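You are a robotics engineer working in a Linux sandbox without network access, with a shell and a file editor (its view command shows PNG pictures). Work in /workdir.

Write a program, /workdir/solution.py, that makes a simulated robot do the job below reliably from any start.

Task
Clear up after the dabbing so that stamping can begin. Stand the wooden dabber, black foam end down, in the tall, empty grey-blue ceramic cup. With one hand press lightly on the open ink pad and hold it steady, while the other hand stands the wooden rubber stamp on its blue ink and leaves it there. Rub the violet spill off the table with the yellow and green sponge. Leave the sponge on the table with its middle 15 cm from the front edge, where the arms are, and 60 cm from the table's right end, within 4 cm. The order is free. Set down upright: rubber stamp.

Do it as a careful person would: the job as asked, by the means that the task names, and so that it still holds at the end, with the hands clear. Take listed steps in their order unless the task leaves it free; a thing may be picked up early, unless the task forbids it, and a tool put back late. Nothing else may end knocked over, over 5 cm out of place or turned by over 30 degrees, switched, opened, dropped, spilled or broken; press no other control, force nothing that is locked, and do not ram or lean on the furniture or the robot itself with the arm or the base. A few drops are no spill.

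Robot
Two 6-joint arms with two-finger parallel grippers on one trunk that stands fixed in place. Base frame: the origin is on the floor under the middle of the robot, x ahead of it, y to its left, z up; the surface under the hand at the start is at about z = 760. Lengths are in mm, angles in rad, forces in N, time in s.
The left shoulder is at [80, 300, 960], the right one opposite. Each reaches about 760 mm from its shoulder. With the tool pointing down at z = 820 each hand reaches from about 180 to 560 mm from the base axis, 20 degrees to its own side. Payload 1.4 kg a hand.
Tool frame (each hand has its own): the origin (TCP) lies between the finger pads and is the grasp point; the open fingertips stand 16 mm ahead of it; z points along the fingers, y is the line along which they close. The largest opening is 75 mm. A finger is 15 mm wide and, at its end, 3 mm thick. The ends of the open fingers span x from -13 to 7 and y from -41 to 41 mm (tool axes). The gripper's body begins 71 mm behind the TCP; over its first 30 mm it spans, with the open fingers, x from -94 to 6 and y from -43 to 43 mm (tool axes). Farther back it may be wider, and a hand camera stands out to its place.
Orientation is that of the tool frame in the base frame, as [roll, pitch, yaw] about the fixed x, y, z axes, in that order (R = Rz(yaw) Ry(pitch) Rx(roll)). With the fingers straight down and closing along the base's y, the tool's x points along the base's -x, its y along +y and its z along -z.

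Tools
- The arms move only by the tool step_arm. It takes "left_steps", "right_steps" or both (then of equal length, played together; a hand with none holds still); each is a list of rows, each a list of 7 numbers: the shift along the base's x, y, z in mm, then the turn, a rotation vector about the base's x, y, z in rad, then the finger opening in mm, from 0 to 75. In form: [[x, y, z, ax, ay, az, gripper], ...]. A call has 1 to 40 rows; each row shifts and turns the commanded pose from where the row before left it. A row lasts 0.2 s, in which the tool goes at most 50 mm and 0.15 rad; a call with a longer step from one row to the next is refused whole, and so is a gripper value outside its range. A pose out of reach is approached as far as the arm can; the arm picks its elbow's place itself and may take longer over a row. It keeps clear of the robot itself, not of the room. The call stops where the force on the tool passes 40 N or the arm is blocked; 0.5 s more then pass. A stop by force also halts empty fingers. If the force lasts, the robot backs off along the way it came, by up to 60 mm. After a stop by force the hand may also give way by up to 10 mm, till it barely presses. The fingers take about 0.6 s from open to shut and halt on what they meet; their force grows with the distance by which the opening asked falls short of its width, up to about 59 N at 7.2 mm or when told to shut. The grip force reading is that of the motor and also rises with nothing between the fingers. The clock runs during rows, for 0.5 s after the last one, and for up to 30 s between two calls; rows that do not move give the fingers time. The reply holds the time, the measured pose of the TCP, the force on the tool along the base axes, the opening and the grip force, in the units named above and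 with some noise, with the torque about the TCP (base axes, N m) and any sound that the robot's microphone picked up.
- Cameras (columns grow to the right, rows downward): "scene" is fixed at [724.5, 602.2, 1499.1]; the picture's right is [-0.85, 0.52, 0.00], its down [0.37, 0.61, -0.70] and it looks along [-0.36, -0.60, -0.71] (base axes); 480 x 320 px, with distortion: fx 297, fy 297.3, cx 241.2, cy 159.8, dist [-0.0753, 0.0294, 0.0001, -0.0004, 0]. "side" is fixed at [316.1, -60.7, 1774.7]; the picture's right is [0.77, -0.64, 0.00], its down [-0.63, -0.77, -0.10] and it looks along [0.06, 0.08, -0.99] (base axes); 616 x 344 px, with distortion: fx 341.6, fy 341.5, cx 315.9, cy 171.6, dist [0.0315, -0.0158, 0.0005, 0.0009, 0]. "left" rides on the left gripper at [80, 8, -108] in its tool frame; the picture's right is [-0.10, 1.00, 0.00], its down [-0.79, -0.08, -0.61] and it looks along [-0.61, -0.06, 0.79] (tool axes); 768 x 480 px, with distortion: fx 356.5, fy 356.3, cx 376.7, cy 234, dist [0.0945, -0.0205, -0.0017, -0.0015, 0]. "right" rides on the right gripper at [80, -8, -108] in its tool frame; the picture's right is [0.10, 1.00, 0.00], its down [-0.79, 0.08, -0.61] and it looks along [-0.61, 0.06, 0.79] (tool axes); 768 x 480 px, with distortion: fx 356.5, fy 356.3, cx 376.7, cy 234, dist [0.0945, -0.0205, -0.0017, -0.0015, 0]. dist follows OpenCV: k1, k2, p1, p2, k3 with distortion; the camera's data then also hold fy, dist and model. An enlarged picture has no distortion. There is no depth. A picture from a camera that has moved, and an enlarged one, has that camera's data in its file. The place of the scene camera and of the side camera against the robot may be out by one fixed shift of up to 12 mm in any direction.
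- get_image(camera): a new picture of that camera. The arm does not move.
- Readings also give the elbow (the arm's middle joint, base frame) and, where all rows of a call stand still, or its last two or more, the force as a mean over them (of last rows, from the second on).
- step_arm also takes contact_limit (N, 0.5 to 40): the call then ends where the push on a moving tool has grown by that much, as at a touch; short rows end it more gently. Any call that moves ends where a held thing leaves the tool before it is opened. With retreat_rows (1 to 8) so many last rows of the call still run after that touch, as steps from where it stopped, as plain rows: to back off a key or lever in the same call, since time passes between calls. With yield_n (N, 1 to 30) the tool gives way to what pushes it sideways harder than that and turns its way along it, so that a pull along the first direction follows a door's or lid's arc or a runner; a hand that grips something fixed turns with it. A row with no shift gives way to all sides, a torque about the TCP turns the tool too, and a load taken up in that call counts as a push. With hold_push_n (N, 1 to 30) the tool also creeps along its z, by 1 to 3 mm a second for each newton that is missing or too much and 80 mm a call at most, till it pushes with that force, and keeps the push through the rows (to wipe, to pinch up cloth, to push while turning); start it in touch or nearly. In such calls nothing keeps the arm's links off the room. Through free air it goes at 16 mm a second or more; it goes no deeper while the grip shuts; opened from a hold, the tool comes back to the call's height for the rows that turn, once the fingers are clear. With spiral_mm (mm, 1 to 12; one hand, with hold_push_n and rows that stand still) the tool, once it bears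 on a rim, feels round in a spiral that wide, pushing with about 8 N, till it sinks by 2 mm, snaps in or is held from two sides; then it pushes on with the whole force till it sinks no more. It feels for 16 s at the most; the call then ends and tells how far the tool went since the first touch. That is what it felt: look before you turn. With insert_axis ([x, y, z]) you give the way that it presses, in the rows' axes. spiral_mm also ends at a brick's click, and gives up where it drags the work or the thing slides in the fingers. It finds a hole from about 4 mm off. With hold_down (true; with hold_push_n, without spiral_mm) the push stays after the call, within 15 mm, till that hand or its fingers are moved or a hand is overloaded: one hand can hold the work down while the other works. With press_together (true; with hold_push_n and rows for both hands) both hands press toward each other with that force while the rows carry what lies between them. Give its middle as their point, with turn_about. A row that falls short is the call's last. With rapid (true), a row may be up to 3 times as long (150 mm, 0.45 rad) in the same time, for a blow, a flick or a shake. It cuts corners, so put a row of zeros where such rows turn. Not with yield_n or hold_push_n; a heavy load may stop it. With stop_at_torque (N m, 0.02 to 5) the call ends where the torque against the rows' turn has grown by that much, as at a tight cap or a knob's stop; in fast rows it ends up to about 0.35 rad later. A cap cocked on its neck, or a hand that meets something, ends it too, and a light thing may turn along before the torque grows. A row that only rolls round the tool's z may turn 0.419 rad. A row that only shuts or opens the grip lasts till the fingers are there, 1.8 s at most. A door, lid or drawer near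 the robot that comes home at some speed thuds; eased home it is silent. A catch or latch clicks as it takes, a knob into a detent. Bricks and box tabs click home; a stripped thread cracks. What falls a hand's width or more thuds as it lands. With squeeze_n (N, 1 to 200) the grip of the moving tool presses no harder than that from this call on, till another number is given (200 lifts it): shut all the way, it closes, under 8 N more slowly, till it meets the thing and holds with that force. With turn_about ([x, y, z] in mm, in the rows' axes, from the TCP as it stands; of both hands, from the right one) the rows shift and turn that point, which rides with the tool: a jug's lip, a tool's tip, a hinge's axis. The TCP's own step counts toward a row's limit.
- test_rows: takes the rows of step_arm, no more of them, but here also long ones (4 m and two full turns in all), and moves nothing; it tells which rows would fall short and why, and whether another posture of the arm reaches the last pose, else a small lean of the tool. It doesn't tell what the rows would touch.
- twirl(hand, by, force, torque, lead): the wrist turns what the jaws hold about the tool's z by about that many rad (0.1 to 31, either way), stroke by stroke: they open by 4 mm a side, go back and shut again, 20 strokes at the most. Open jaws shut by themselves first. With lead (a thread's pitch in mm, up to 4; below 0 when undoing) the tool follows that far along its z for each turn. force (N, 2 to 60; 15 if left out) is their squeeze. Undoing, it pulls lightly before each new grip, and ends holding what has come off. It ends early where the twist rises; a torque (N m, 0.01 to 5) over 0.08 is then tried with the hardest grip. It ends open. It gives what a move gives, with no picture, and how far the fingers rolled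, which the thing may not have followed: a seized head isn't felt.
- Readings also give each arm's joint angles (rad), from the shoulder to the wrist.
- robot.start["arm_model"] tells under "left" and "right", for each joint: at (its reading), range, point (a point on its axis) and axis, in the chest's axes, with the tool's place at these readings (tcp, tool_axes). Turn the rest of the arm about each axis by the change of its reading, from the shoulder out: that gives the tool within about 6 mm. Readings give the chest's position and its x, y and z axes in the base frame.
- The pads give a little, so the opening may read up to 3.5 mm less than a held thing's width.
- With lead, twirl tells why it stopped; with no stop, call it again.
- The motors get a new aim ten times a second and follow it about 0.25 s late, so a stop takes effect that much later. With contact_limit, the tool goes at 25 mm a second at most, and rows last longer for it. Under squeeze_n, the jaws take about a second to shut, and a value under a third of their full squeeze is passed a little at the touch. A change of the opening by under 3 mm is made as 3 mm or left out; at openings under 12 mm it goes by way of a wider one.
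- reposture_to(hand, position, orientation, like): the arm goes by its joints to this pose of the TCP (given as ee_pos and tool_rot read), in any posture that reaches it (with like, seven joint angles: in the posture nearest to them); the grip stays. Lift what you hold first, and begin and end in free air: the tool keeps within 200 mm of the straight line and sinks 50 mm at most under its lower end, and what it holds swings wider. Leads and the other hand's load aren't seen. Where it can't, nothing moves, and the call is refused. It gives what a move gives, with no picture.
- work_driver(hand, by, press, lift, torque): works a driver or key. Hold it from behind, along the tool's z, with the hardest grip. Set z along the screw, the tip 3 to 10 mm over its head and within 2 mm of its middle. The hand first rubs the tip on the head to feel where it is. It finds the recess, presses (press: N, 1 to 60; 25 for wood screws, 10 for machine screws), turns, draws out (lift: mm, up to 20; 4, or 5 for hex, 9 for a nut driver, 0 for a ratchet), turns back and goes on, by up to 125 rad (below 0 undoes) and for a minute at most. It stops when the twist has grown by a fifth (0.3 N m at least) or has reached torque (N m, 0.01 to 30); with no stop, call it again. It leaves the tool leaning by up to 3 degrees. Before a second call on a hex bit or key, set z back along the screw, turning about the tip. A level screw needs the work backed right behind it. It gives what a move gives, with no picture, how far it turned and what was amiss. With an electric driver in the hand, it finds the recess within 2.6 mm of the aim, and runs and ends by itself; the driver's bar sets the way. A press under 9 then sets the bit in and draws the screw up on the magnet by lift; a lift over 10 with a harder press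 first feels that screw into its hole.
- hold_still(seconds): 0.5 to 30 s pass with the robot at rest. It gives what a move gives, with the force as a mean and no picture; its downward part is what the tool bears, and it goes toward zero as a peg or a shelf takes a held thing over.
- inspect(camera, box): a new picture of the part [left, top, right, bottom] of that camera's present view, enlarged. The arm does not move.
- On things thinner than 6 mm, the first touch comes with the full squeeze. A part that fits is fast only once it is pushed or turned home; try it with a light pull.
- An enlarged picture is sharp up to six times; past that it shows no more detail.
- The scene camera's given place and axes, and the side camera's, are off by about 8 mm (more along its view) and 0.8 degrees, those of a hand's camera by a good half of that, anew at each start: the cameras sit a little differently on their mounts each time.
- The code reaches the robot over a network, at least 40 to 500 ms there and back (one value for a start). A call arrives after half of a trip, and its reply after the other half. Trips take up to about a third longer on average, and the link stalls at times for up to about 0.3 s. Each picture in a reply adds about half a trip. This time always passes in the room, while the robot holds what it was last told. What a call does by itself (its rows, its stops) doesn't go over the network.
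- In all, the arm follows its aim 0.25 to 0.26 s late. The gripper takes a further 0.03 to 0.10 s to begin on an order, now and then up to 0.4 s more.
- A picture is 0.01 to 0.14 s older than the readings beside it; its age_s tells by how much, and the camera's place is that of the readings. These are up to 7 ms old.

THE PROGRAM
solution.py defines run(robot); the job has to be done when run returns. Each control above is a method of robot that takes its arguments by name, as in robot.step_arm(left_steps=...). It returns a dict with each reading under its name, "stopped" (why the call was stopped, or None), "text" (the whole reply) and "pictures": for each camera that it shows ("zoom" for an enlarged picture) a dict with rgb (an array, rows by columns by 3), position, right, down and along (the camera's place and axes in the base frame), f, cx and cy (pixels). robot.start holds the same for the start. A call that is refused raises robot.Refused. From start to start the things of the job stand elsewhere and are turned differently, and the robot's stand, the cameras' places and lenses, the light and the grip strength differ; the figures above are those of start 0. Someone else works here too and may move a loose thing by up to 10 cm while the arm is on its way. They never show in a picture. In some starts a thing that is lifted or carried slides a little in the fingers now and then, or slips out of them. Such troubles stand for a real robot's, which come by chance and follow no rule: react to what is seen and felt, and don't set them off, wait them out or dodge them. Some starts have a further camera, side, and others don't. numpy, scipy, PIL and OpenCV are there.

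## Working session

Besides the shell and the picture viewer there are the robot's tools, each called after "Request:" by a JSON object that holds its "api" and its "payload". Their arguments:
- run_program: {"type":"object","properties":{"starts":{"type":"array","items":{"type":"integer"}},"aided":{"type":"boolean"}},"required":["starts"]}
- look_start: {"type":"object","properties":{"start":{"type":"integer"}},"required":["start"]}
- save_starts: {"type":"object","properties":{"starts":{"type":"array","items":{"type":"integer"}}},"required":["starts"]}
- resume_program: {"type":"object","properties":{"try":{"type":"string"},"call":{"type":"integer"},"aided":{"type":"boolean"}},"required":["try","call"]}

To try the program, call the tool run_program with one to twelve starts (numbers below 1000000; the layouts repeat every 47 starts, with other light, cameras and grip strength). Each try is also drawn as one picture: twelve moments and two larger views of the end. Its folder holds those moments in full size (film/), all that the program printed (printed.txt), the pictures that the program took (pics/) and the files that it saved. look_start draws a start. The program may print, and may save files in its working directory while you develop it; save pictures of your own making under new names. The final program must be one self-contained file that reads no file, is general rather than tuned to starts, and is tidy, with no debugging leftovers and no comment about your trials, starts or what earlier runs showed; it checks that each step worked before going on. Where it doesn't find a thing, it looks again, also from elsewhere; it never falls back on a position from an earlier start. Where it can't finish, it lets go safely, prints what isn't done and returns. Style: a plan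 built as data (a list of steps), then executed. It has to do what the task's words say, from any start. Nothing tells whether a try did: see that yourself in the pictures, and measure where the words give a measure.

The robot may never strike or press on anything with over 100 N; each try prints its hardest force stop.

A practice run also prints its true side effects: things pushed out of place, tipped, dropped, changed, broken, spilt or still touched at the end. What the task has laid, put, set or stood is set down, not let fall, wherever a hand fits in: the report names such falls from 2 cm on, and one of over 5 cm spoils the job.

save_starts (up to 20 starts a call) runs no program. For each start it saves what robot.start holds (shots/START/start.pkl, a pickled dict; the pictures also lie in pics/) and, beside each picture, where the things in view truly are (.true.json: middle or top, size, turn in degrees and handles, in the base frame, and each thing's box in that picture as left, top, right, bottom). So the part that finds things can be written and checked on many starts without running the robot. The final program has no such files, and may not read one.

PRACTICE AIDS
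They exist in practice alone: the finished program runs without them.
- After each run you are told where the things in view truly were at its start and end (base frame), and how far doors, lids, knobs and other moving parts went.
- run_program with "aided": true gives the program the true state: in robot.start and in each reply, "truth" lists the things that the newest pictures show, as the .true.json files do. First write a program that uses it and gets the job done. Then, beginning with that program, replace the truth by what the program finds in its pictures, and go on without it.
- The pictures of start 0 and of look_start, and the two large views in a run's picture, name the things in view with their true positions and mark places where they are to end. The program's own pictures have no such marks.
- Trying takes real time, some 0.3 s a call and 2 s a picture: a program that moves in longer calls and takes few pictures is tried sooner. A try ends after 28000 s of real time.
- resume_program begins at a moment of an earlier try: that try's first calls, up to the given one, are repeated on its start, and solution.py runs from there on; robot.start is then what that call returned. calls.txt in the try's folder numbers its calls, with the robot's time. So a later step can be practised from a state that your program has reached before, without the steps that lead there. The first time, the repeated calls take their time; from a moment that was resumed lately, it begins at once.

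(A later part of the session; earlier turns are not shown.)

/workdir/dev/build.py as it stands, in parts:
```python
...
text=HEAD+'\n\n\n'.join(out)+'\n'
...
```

View /workdir/dev/v1.png

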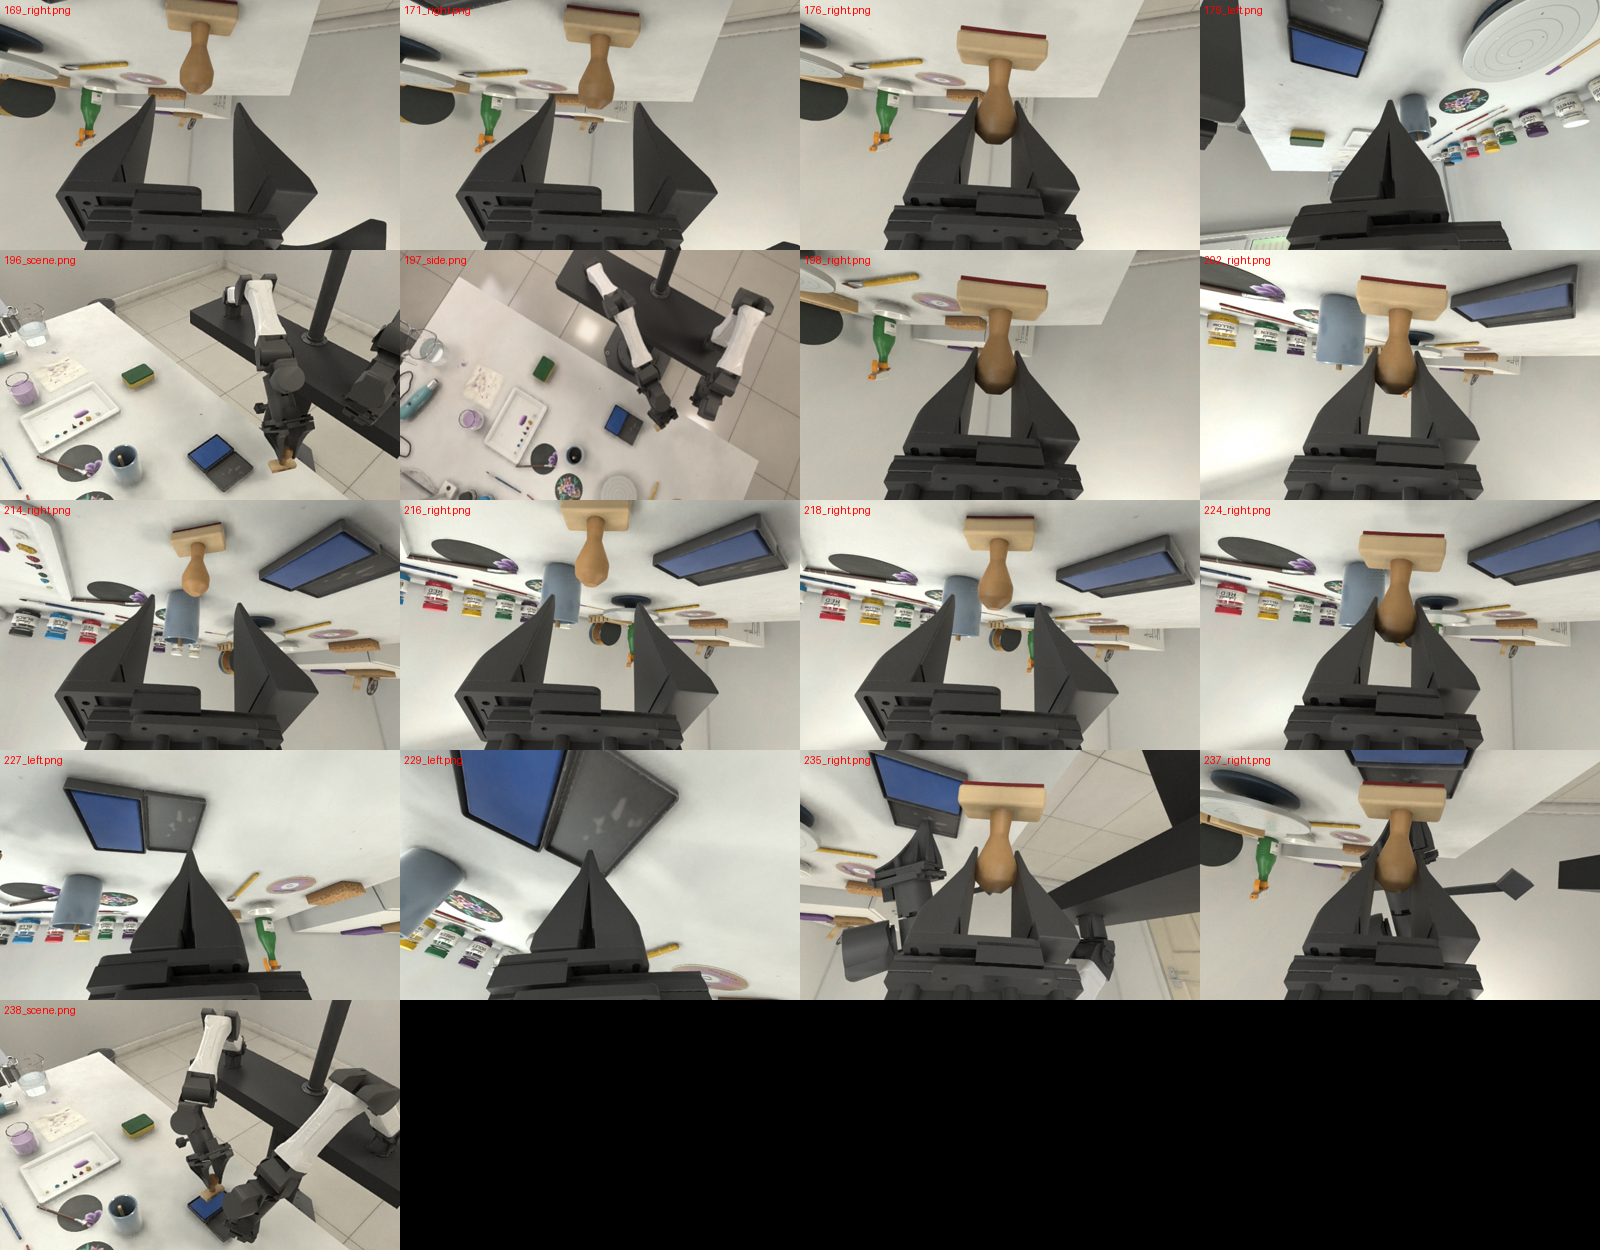

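View /workdir/dev/v2.png

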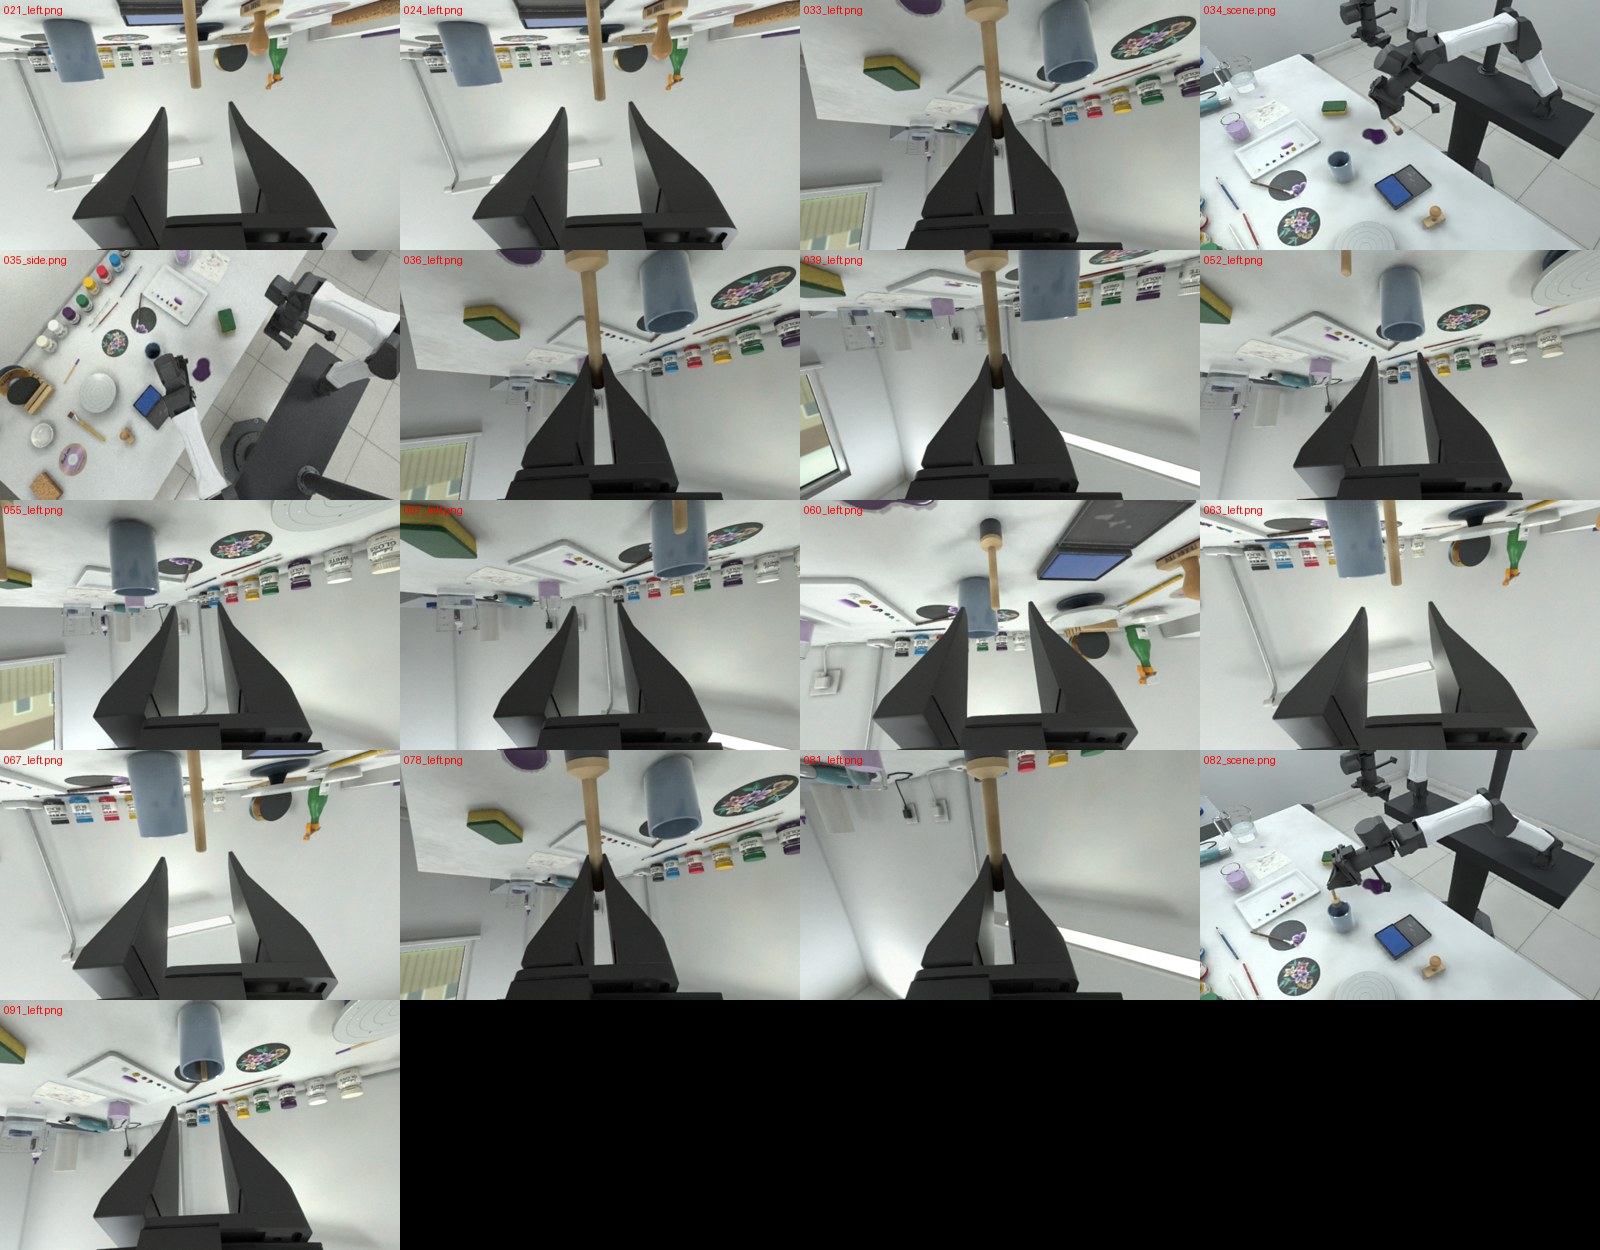

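View /workdir/dev/v3.png

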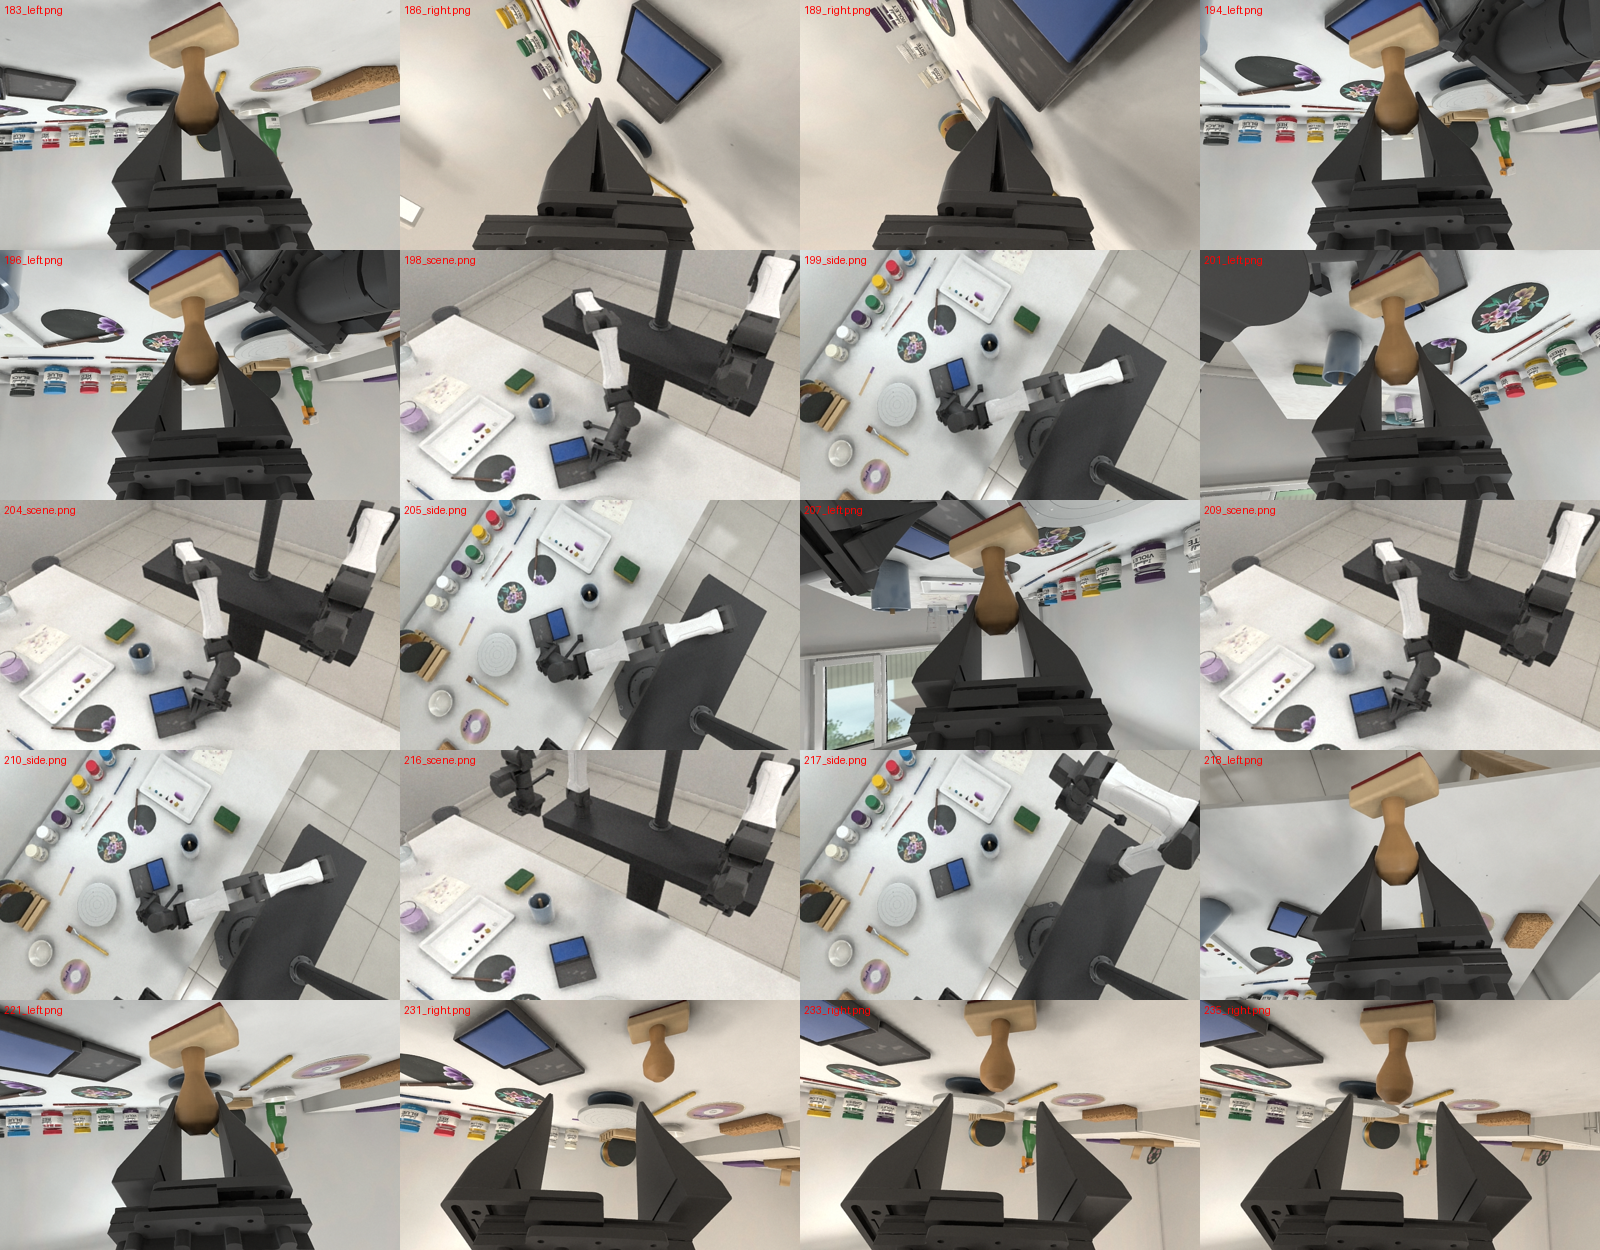

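```bash
cd /workdir; cmp solution.py dev/bak/sol_058.py && echo same; cat dev/mont52.py; ls runs | tail -15
```

```text
same
import glob, os, re
from PIL import Image, ImageDraw
rows=[]
for d in sorted(glob.glob('runs/052_start*')):
    names=sorted(os.listdir(d+'/pics'))
    have=set(names)
    quads=[]
    for n in names:
        m=re.match(r'(\d+)_scene.png',n)
        if m:
            k=int(m.group(1))
            if {f'{k+1:03d}_zoom.png',f'{k+2:03d}_side.png',f'{k+3:03d}_zoom.png'}<=have: quads.append(k)
    a,b=quads[0],quads[-1]
    ims=[Image.open(f'{d}/pics/{k:03d}_zoom.png').convert('RGB') for k in (a+1,b+1,a+3,b+3)]
    rows.append((d[-6:],ims))
    print(d,quads,[i.size for i in ims])
for part in range(2):
    W,H=390,250
    M=Image.new('RGB',(4*W,6*H))
    for r,(name,ims) in enumerate(rows[part*6:part*6+6]):
        for c,im in enumerate(ims):
            im=im.copy(); im.thumbnail((W-4,H-4))
            M.paste(im,(c*W,r*H))
        ImageDraw.Draw(M).text((4,r*H+4),name,fill=(255,0,0))
    M.save(f'dev/spill52_{part}.png')
057_start707978
057_start708330
057_start708636
058_start409362
058_start425658
058_start531561
058_start575511
058_start577230
058_start652711
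058_start670308
058_start674512
058_start753481
058_start956216
058_start956257
058_start971690
```

```bash
cd /workdir; sed 's/052/058/g; s/spill52/spill58/g' dev/mont52.py > dev/mont58.py; python3 dev/mont58.py; ls -la dev/spill58*
```

```text
runs/058_start409362 [58, 153] [(480, 320), (480, 320), (616, 346), (616, 346)]
runs/058_start425658 [66, 160] [(480, 320), (480, 320), (616, 346), (616, 346)]
runs/058_start531561 [101, 195] [(480, 320), (480, 320), (616, 346), (616, 346)]
runs/058_start575511 [70, 176] [(480, 320), (480, 320), (616, 346), (616, 346)]
runs/058_start577230 [57, 150] [(480, 320), (480, 320), (616, 346), (616, 346)]
runs/058_start652711 [63, 161] [(480, 320), (480, 320), (616, 346), (616, 346)]
runs/058_start670308 [59, 157] [(480, 320), (480, 320), (616, 346), (616, 346)]
runs/058_start674512 [64, 157] [(480, 320), (480, 320), (616, 346), (616, 346)]
runs/058_start753481 [55, 152] [(480, 320), (480, 320), (616, 346), (616, 346)]
runs/058_start956216 [65, 157] [(480, 320), (480, 320), (616, 346), (616, 346)]
runs/058_start956257 [62, 163] [(480, 320), (480, 320), (616, 346), (616, 346)]
runs/058_start971690 [62, 154] [(480, 320), (480, 320), (616, 346), (616, 346)]
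-rw-r--r-- 1 agent agent 2525853 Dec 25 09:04 dev/spill58_0.png
-rw-r--r-- 1 agent agent 2541180 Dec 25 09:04 dev/spill58_1.png
```

View /workdir/dev/spill58_0.png

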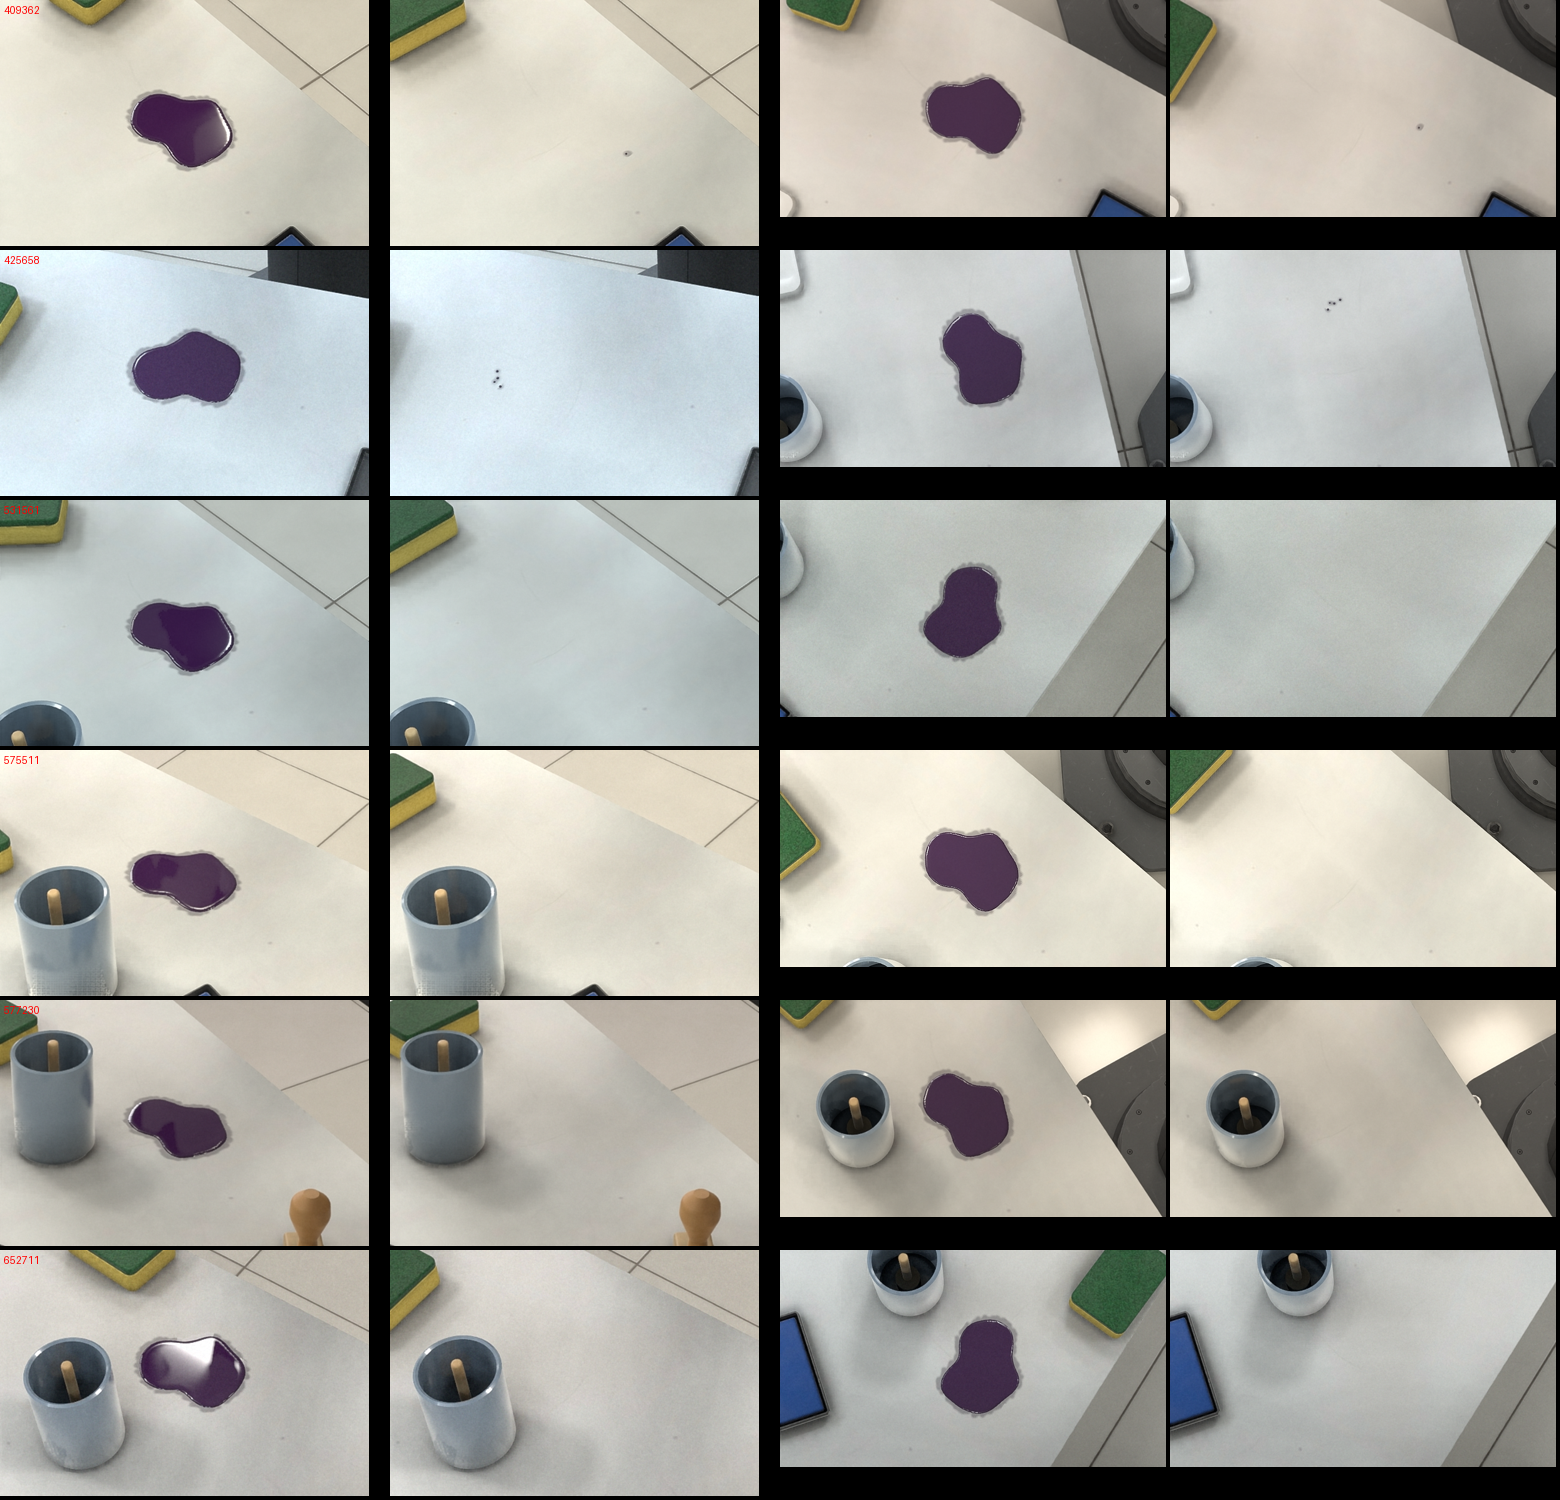

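View /workdir/dev/spill58_1.png

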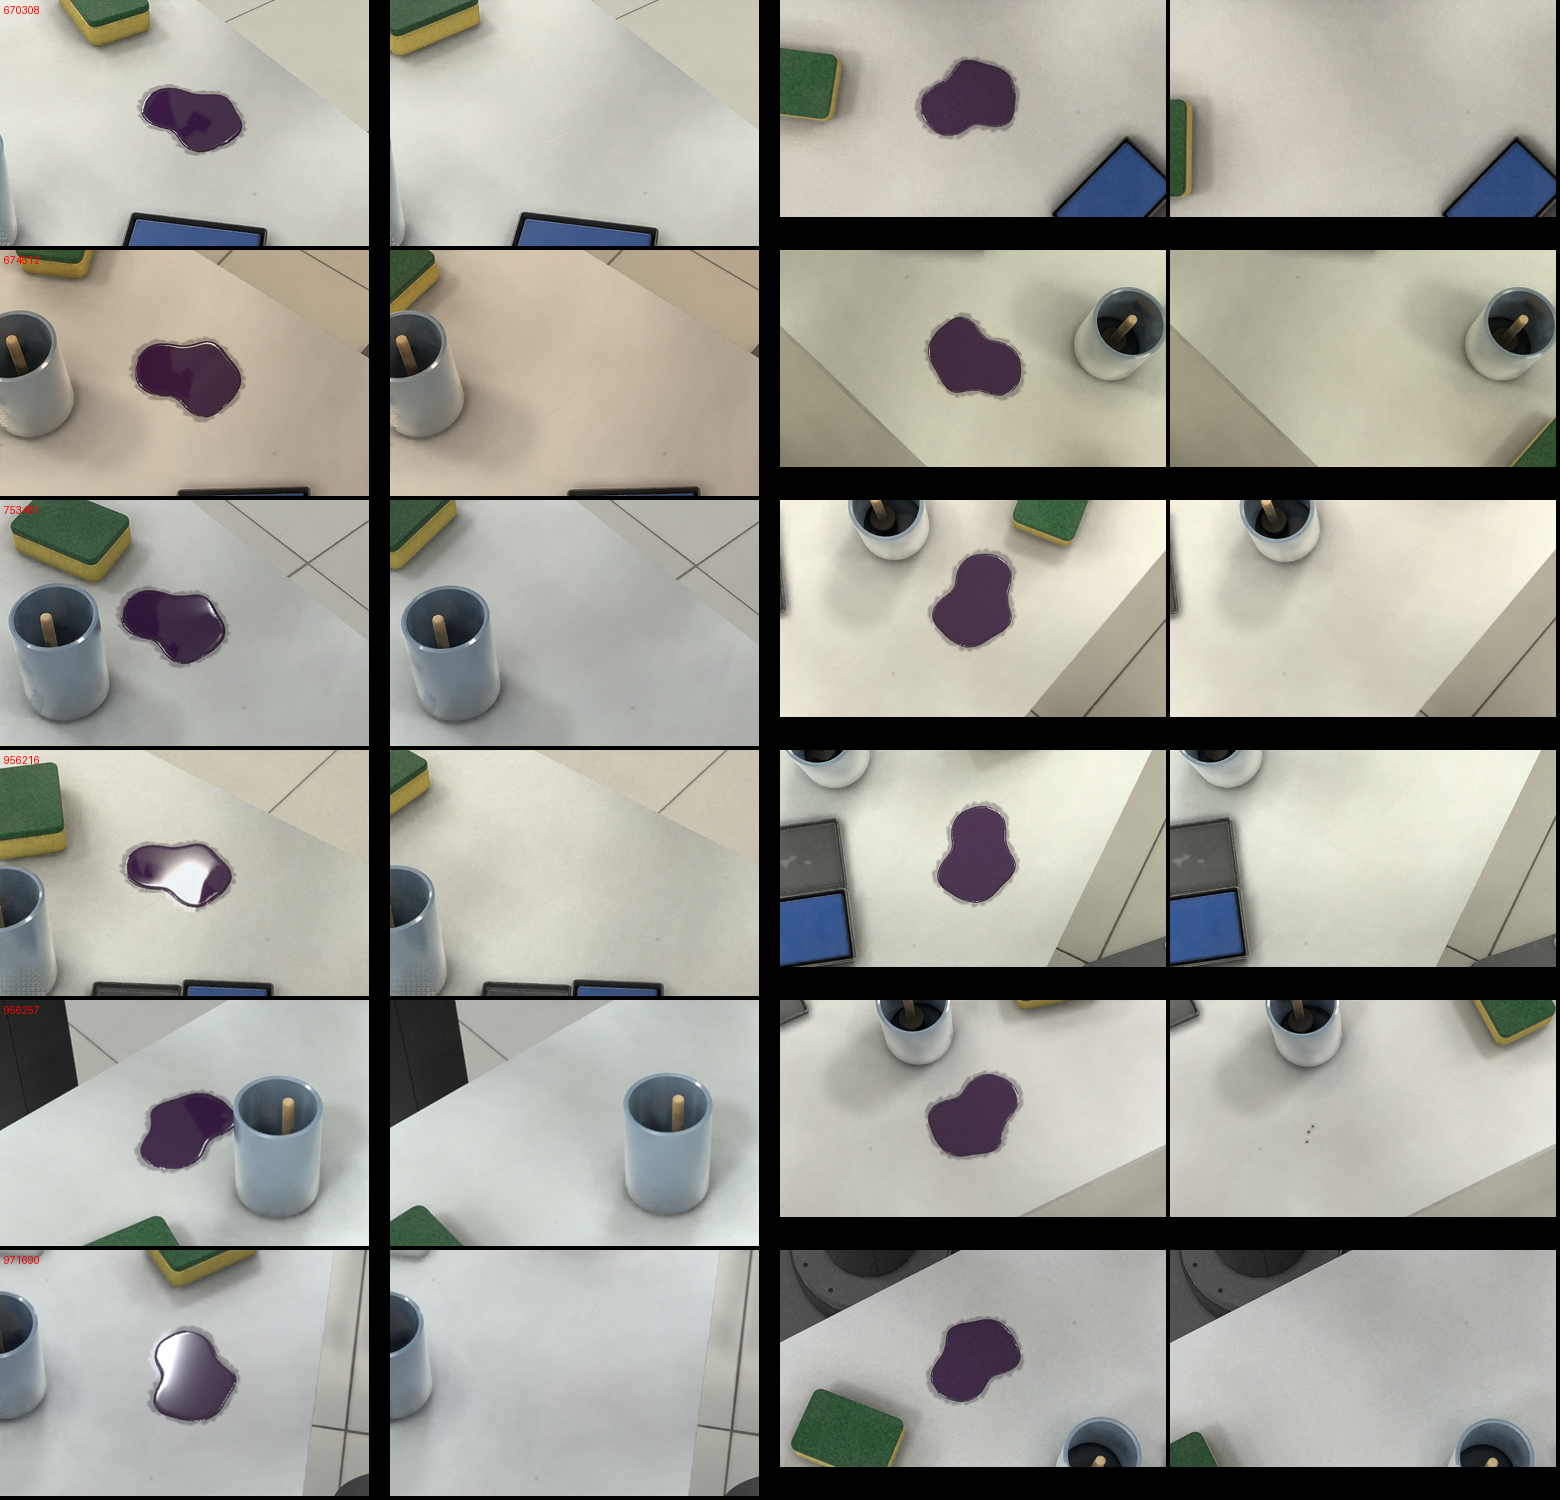

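```bash
cd /workdir; ls runs/058_start409362 runs/058_start409362/film; for d in runs/058_start*; do echo "== $d"; cat $d/printed.txt | cut -c1-220; done
```

```text
runs/058_start409362:
calls.txt
film
film.png
pics
printed.txt
solution.py

runs/058_start409362/film:
00_0s.png
01_19s.png
02_36s.png
03_61s.png
04_83s.png
05_112s.png
06_131s.png
07_164s.png
08_198s.png
09_245s.png
10_287s.png
11_324s.png
== runs/058_start409362
stand the stamp on the held pad: the left hand does not get to its place
== runs/058_start425658
== runs/058_start531561
stand the dabber in the cup: the dabber cannot be brought to its place as it is held
== runs/058_start575511
== runs/058_start577230
== runs/058_start652711
stand the stamp on the held pad: the pad is not seen
stand the stamp on the held pad: no clear way for the left arm
== runs/058_start670308
== runs/058_start674512
== runs/058_start753481
== runs/058_start956216
== runs/058_start956257
== runs/058_start971690
```

```bash
cd /workdir; python3 - <<'E'
import glob, os
from PIL import Image, ImageDraw
ds=sorted(glob.glob('runs/058_start*'))
im=Image.open(ds[0]+'/film.png'); print(im.size)
f=Image.open(sorted(glob.glob(ds[0]+'/film/*'))[-1]); print(f.size)
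W,H=520,390
M=Image.new('RGB',(3*W,4*H))
for i,d in enumerate(ds):
    f=Image.open(sorted(glob.glob(d+'/film/*'))[-1]).convert('RGB'); f=f.resize((W-4,int(f.size[1]*(W-4)/f.size[0])))
    M.paste(f,((i%3)*W,(i//3)*H)); ImageDraw.Draw(M).text(((i%3)*W+4,(i//3)*H+4),d[-6:],fill=(255,0,0))
M.save('dev/end58.png')
E
for d in runs/058_start*; do cmp $d/solution.py solution.py || echo differs $d; done; grep -nE "open\(|pickle|truth|imwrite|\.save\(" solution.py | head; sed -n 1,25p solution.py; tail -75 solution.py
```

```text
(1280, 1000)
(640, 400)
"""Clears up after the dabbing: dabber into the cup, spill rubbed off, stamp onto the held pad, sponge to its place.

The job is the list PLAN at the end of this file: each step has its actions, a check and a number of tries.
The things are found by fitting their known shapes to the pictures. A Kalman filter weighs all sightings and
also learns how far the cameras and the soft arms are off. Lengths are in mm, in the robot's base frame.
"""

from collections import namedtuple
from contextlib import suppress
from copy import deepcopy
from functools import lru_cache
from itertools import chain

import cv2
import numpy as np
from scipy.spatial.distance import cdist
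from scipy.spatial.transform import Rotation, Slerp

TABLE_Z = 760.0
UP = np.array([0.0, 0.0, 1.0])
FLAT = 1 - UP
rad = np.radians
norm = np.linalg.norm


    def recover(self):
        """Lifts the hands, stands what they hold on the table and looks at everything anew."""
        arms = self.arms
        for hand in sorted(SIDE, key=lambda hand: -arms.tool(hand).at[2]):
            with suppress(*TROUBLES):
                if hand in arms.pressing:
                    arms.lift_off(hand)
                elif arms.tool(hand).at[2] < TABLE_Z + 130:
                    arms.rise(hand, 50)
        for action in (self.park, self.look_again, self.empty_hands, self.park):
            with suppress(*TROUBLES):
                action()

    def look_again(self):
        self.eyes.survey(list(self.arms.standing()), scan=False)

    def empty_hands(self):
        for hand in list(self.arms.held):
            self.handler.put_aside(hand)

    def let_go(self):
        """Lowers whatever is still held onto what lies below it, and takes the hands away."""
        for hand in list(self.arms.held):
            with suppress(*TROUBLES):
                for _ in range(3):
                    self.arms.touch_down(hand, 1.5, 25)
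                self.handler.release(hand, self.arms.tool(hand))
        with suppress(*TROUBLES):
            self.park()


# ---------------------------------------------------------------- the plan

Step = namedtuple("Step", "title actions check tries")

LOOK = Step("find the things", [Job.look_over], Job.all_found, 3)
DABBER = Step("stand the dabber in the cup", [Job.stand_dabber], Job.dabber_in_cup, 5)
STAMP = Step("stand the stamp on the held pad", [Job.take_stamp, Job.hold_pad, Job.stand_stamp, Job.release_pad],
             Job.stamp_on_ink, 5)
CORNER = Step("measure the table's right front corner", [Job.measure_corner], Job.corner_known, 2)
SPILL = Step("rub the spill off", [Job.measure_spill, Job.rub_spill, Job.leave_sponge], Job.spill_gone, 5)
SPONGE = Step("leave the sponge at its place", [Job.leave_sponge], Job.sponge_in_place, 4)
PLAN = [LOOK, DABBER, CORNER, SPILL, STAMP, SPONGE]


def went_well(job, title, actions):
    """Runs some actions or a check; after a setback, brings the arms to a safe state."""
    try:
        return [action(job) for action in actions][-1]
    except TROUBLES as trouble:
        print(f"{title}: {trouble}")
        job.recover()
        return False


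def carry_out(job, step):
    """Works at a step till its check is passed; one that is already done is only checked."""
    for _ in range(step.tries):
        if went_well(job, step.title, [step.check]):
            return True
        went_well(job, step.title, step.actions)
    return went_well(job, step.title, [step.check])


def run(robot):
    job = Job(Robot(robot))
    done = {step.title: False for step in PLAN}
    for step in PLAN:
        done[step.title] = carry_out(job, step)
        if job.arms.front is None:
            break
    job.let_go()
    for title in done:
        if not done[title]:
            print("not done:", title)
```

View /workdir/dev/end58.png

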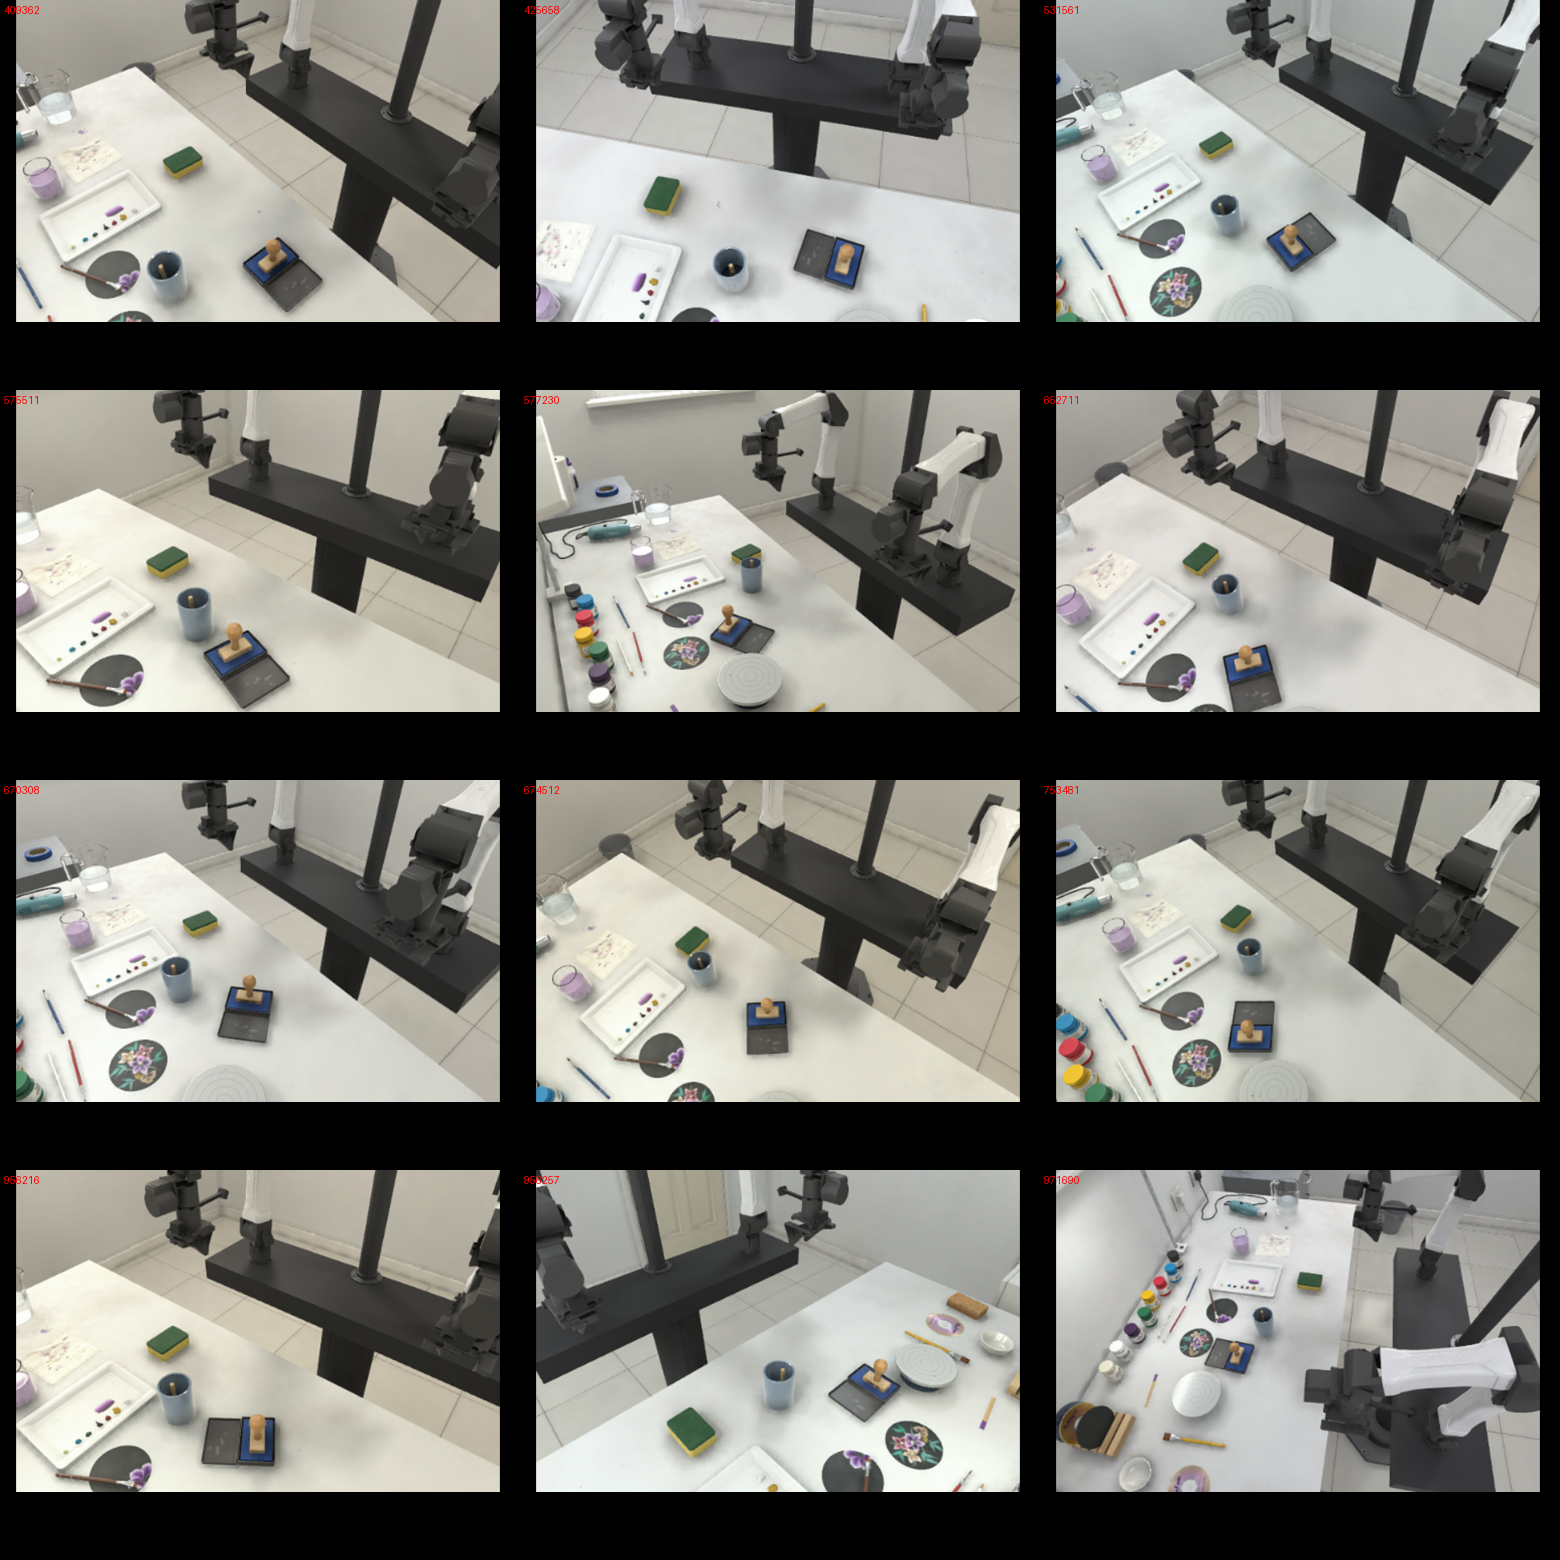

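```bash
cd /workdir; python3 - <<'E'
import glob, os, re, cv2, numpy as np
d='runs/058_start652711'
for n in sorted(os.listdir(d+'/pics')):
    if re.match(r'\d+_side.png',n):
        im=cv2.imread(f'{d}/pics/{n}'); hsv=cv2.cvtColor(im,cv2.COLOR_BGR2HSV)
        m=((hsv[...,0]>105)&(hsv[...,0]<120)&(hsv[...,1]>130)&(hsv[...,2]>70)).astype(np.uint8)
        k,l,s,c=cv2.connectedComponentsWithStats(m)
        if k>1:
            j=1+np.argmax(s[1:,4]); print(n,s[j,4],c[j].round(1))
E
head -30 runs/058_start652711/calls.txt | cut -c1-170
```

```text
000_side.png 854 [243.9 170.9]
012_side.png 855 [243.9 170.8]
016_side.png 856 [243.9 170.9]
055_side.png 857 [243.9 170.8]
065_side.png 857 [243.8 170.9]
163_side.png 862 [243.9 170.9]
199_side.png 855 [243. 171.]
205_side.png 867 [243. 171.]
210_side.png 857 [243.  171.2]
217_side.png 848 [243.4 171.2]
253_side.png 854 [243.4 171.2]
1 1.8 s step_arm
2 3.5 s step_arm
3 5.2 s step_arm
4 6.8 s step_arm
5 6.9 s get_image
6 7.1 s inspect
7 7.5 s inspect
8 7.8 s inspect
9 8.7 s inspect
10 9.2 s inspect
11 9.5 s get_image
12 9.8 s get_image
13 10.0 s get_image
14 10.3 s get_image
15 10.5 s get_image
16 14.2 s step_arm
17 14.3 s get_image
18 16.3 s step_arm
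19 16.4 s get_image
20 17.8 s step_arm
21 18.6 s step_arm
22 18.7 s get_image
23 19.7 s step_arm
24 21.3 s step_arm
25 22.1 s step_arm
26 23.1 s step_arm
27 25.3 s step_arm
28 27.2 s step_arm
29 28.2 s step_arm
30 33.3 s step_arm
```

```bash
cd /workdir; d=runs/058_start652711; ls $d/pics | grep -E "side|scene" | grep png | tr '\n' ' '; echo; ls $d/pics | grep png | tail -5; ls $d/film; wc -l $d/calls.txt; python3 - <<'E'
import os,re
from PIL import Image, ImageDraw
d='runs/058_start652711'
ns=[n for n in sorted(os.listdir(d+'/pics')) if re.match(r'\d+_side.png',n)]
W,H=520,292
M=Image.new('RGB',(3*W,((len(ns)+2)//3)*H))
for i,n in enumerate(ns):
    f=Image.open(f'{d}/pics/{n}').convert('RGB').resize((W-4,H-4))
    M.paste(f,((i%3)*W,(i//3)*H)); ImageDraw.Draw(M).text(((i%3)*W+4,(i//3)*H+4),n,fill=(255,0,0))
M.save('dev/v.png')
E
```

```text
000_scene.png 000_side.png 006_scene.png 012_side.png 015_scene.png 016_side.png 054_scene.png 055_side.png 063_scene.png 065_side.png 161_scene.png 163_side.png 198_scene.png 199_side.png 204_scene.png 205_side.png 209_scene.png 210_side.png 216_scene.png 217_side.png 252_scene.png 253_side.png 300_scene.png 310_scene.png 
309_right.png
310_scene.png
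325_right.png
326_right.png
328_right.png
00_0s.png
01_16s.png
02_46s.png
03_69s.png
04_107s.png
05_135s.png
06_179s.png
07_215s.png
08_265s.png
09_302s.png
10_394s.png
11_469s.png
295 runs/058_start652711/calls.txt
```

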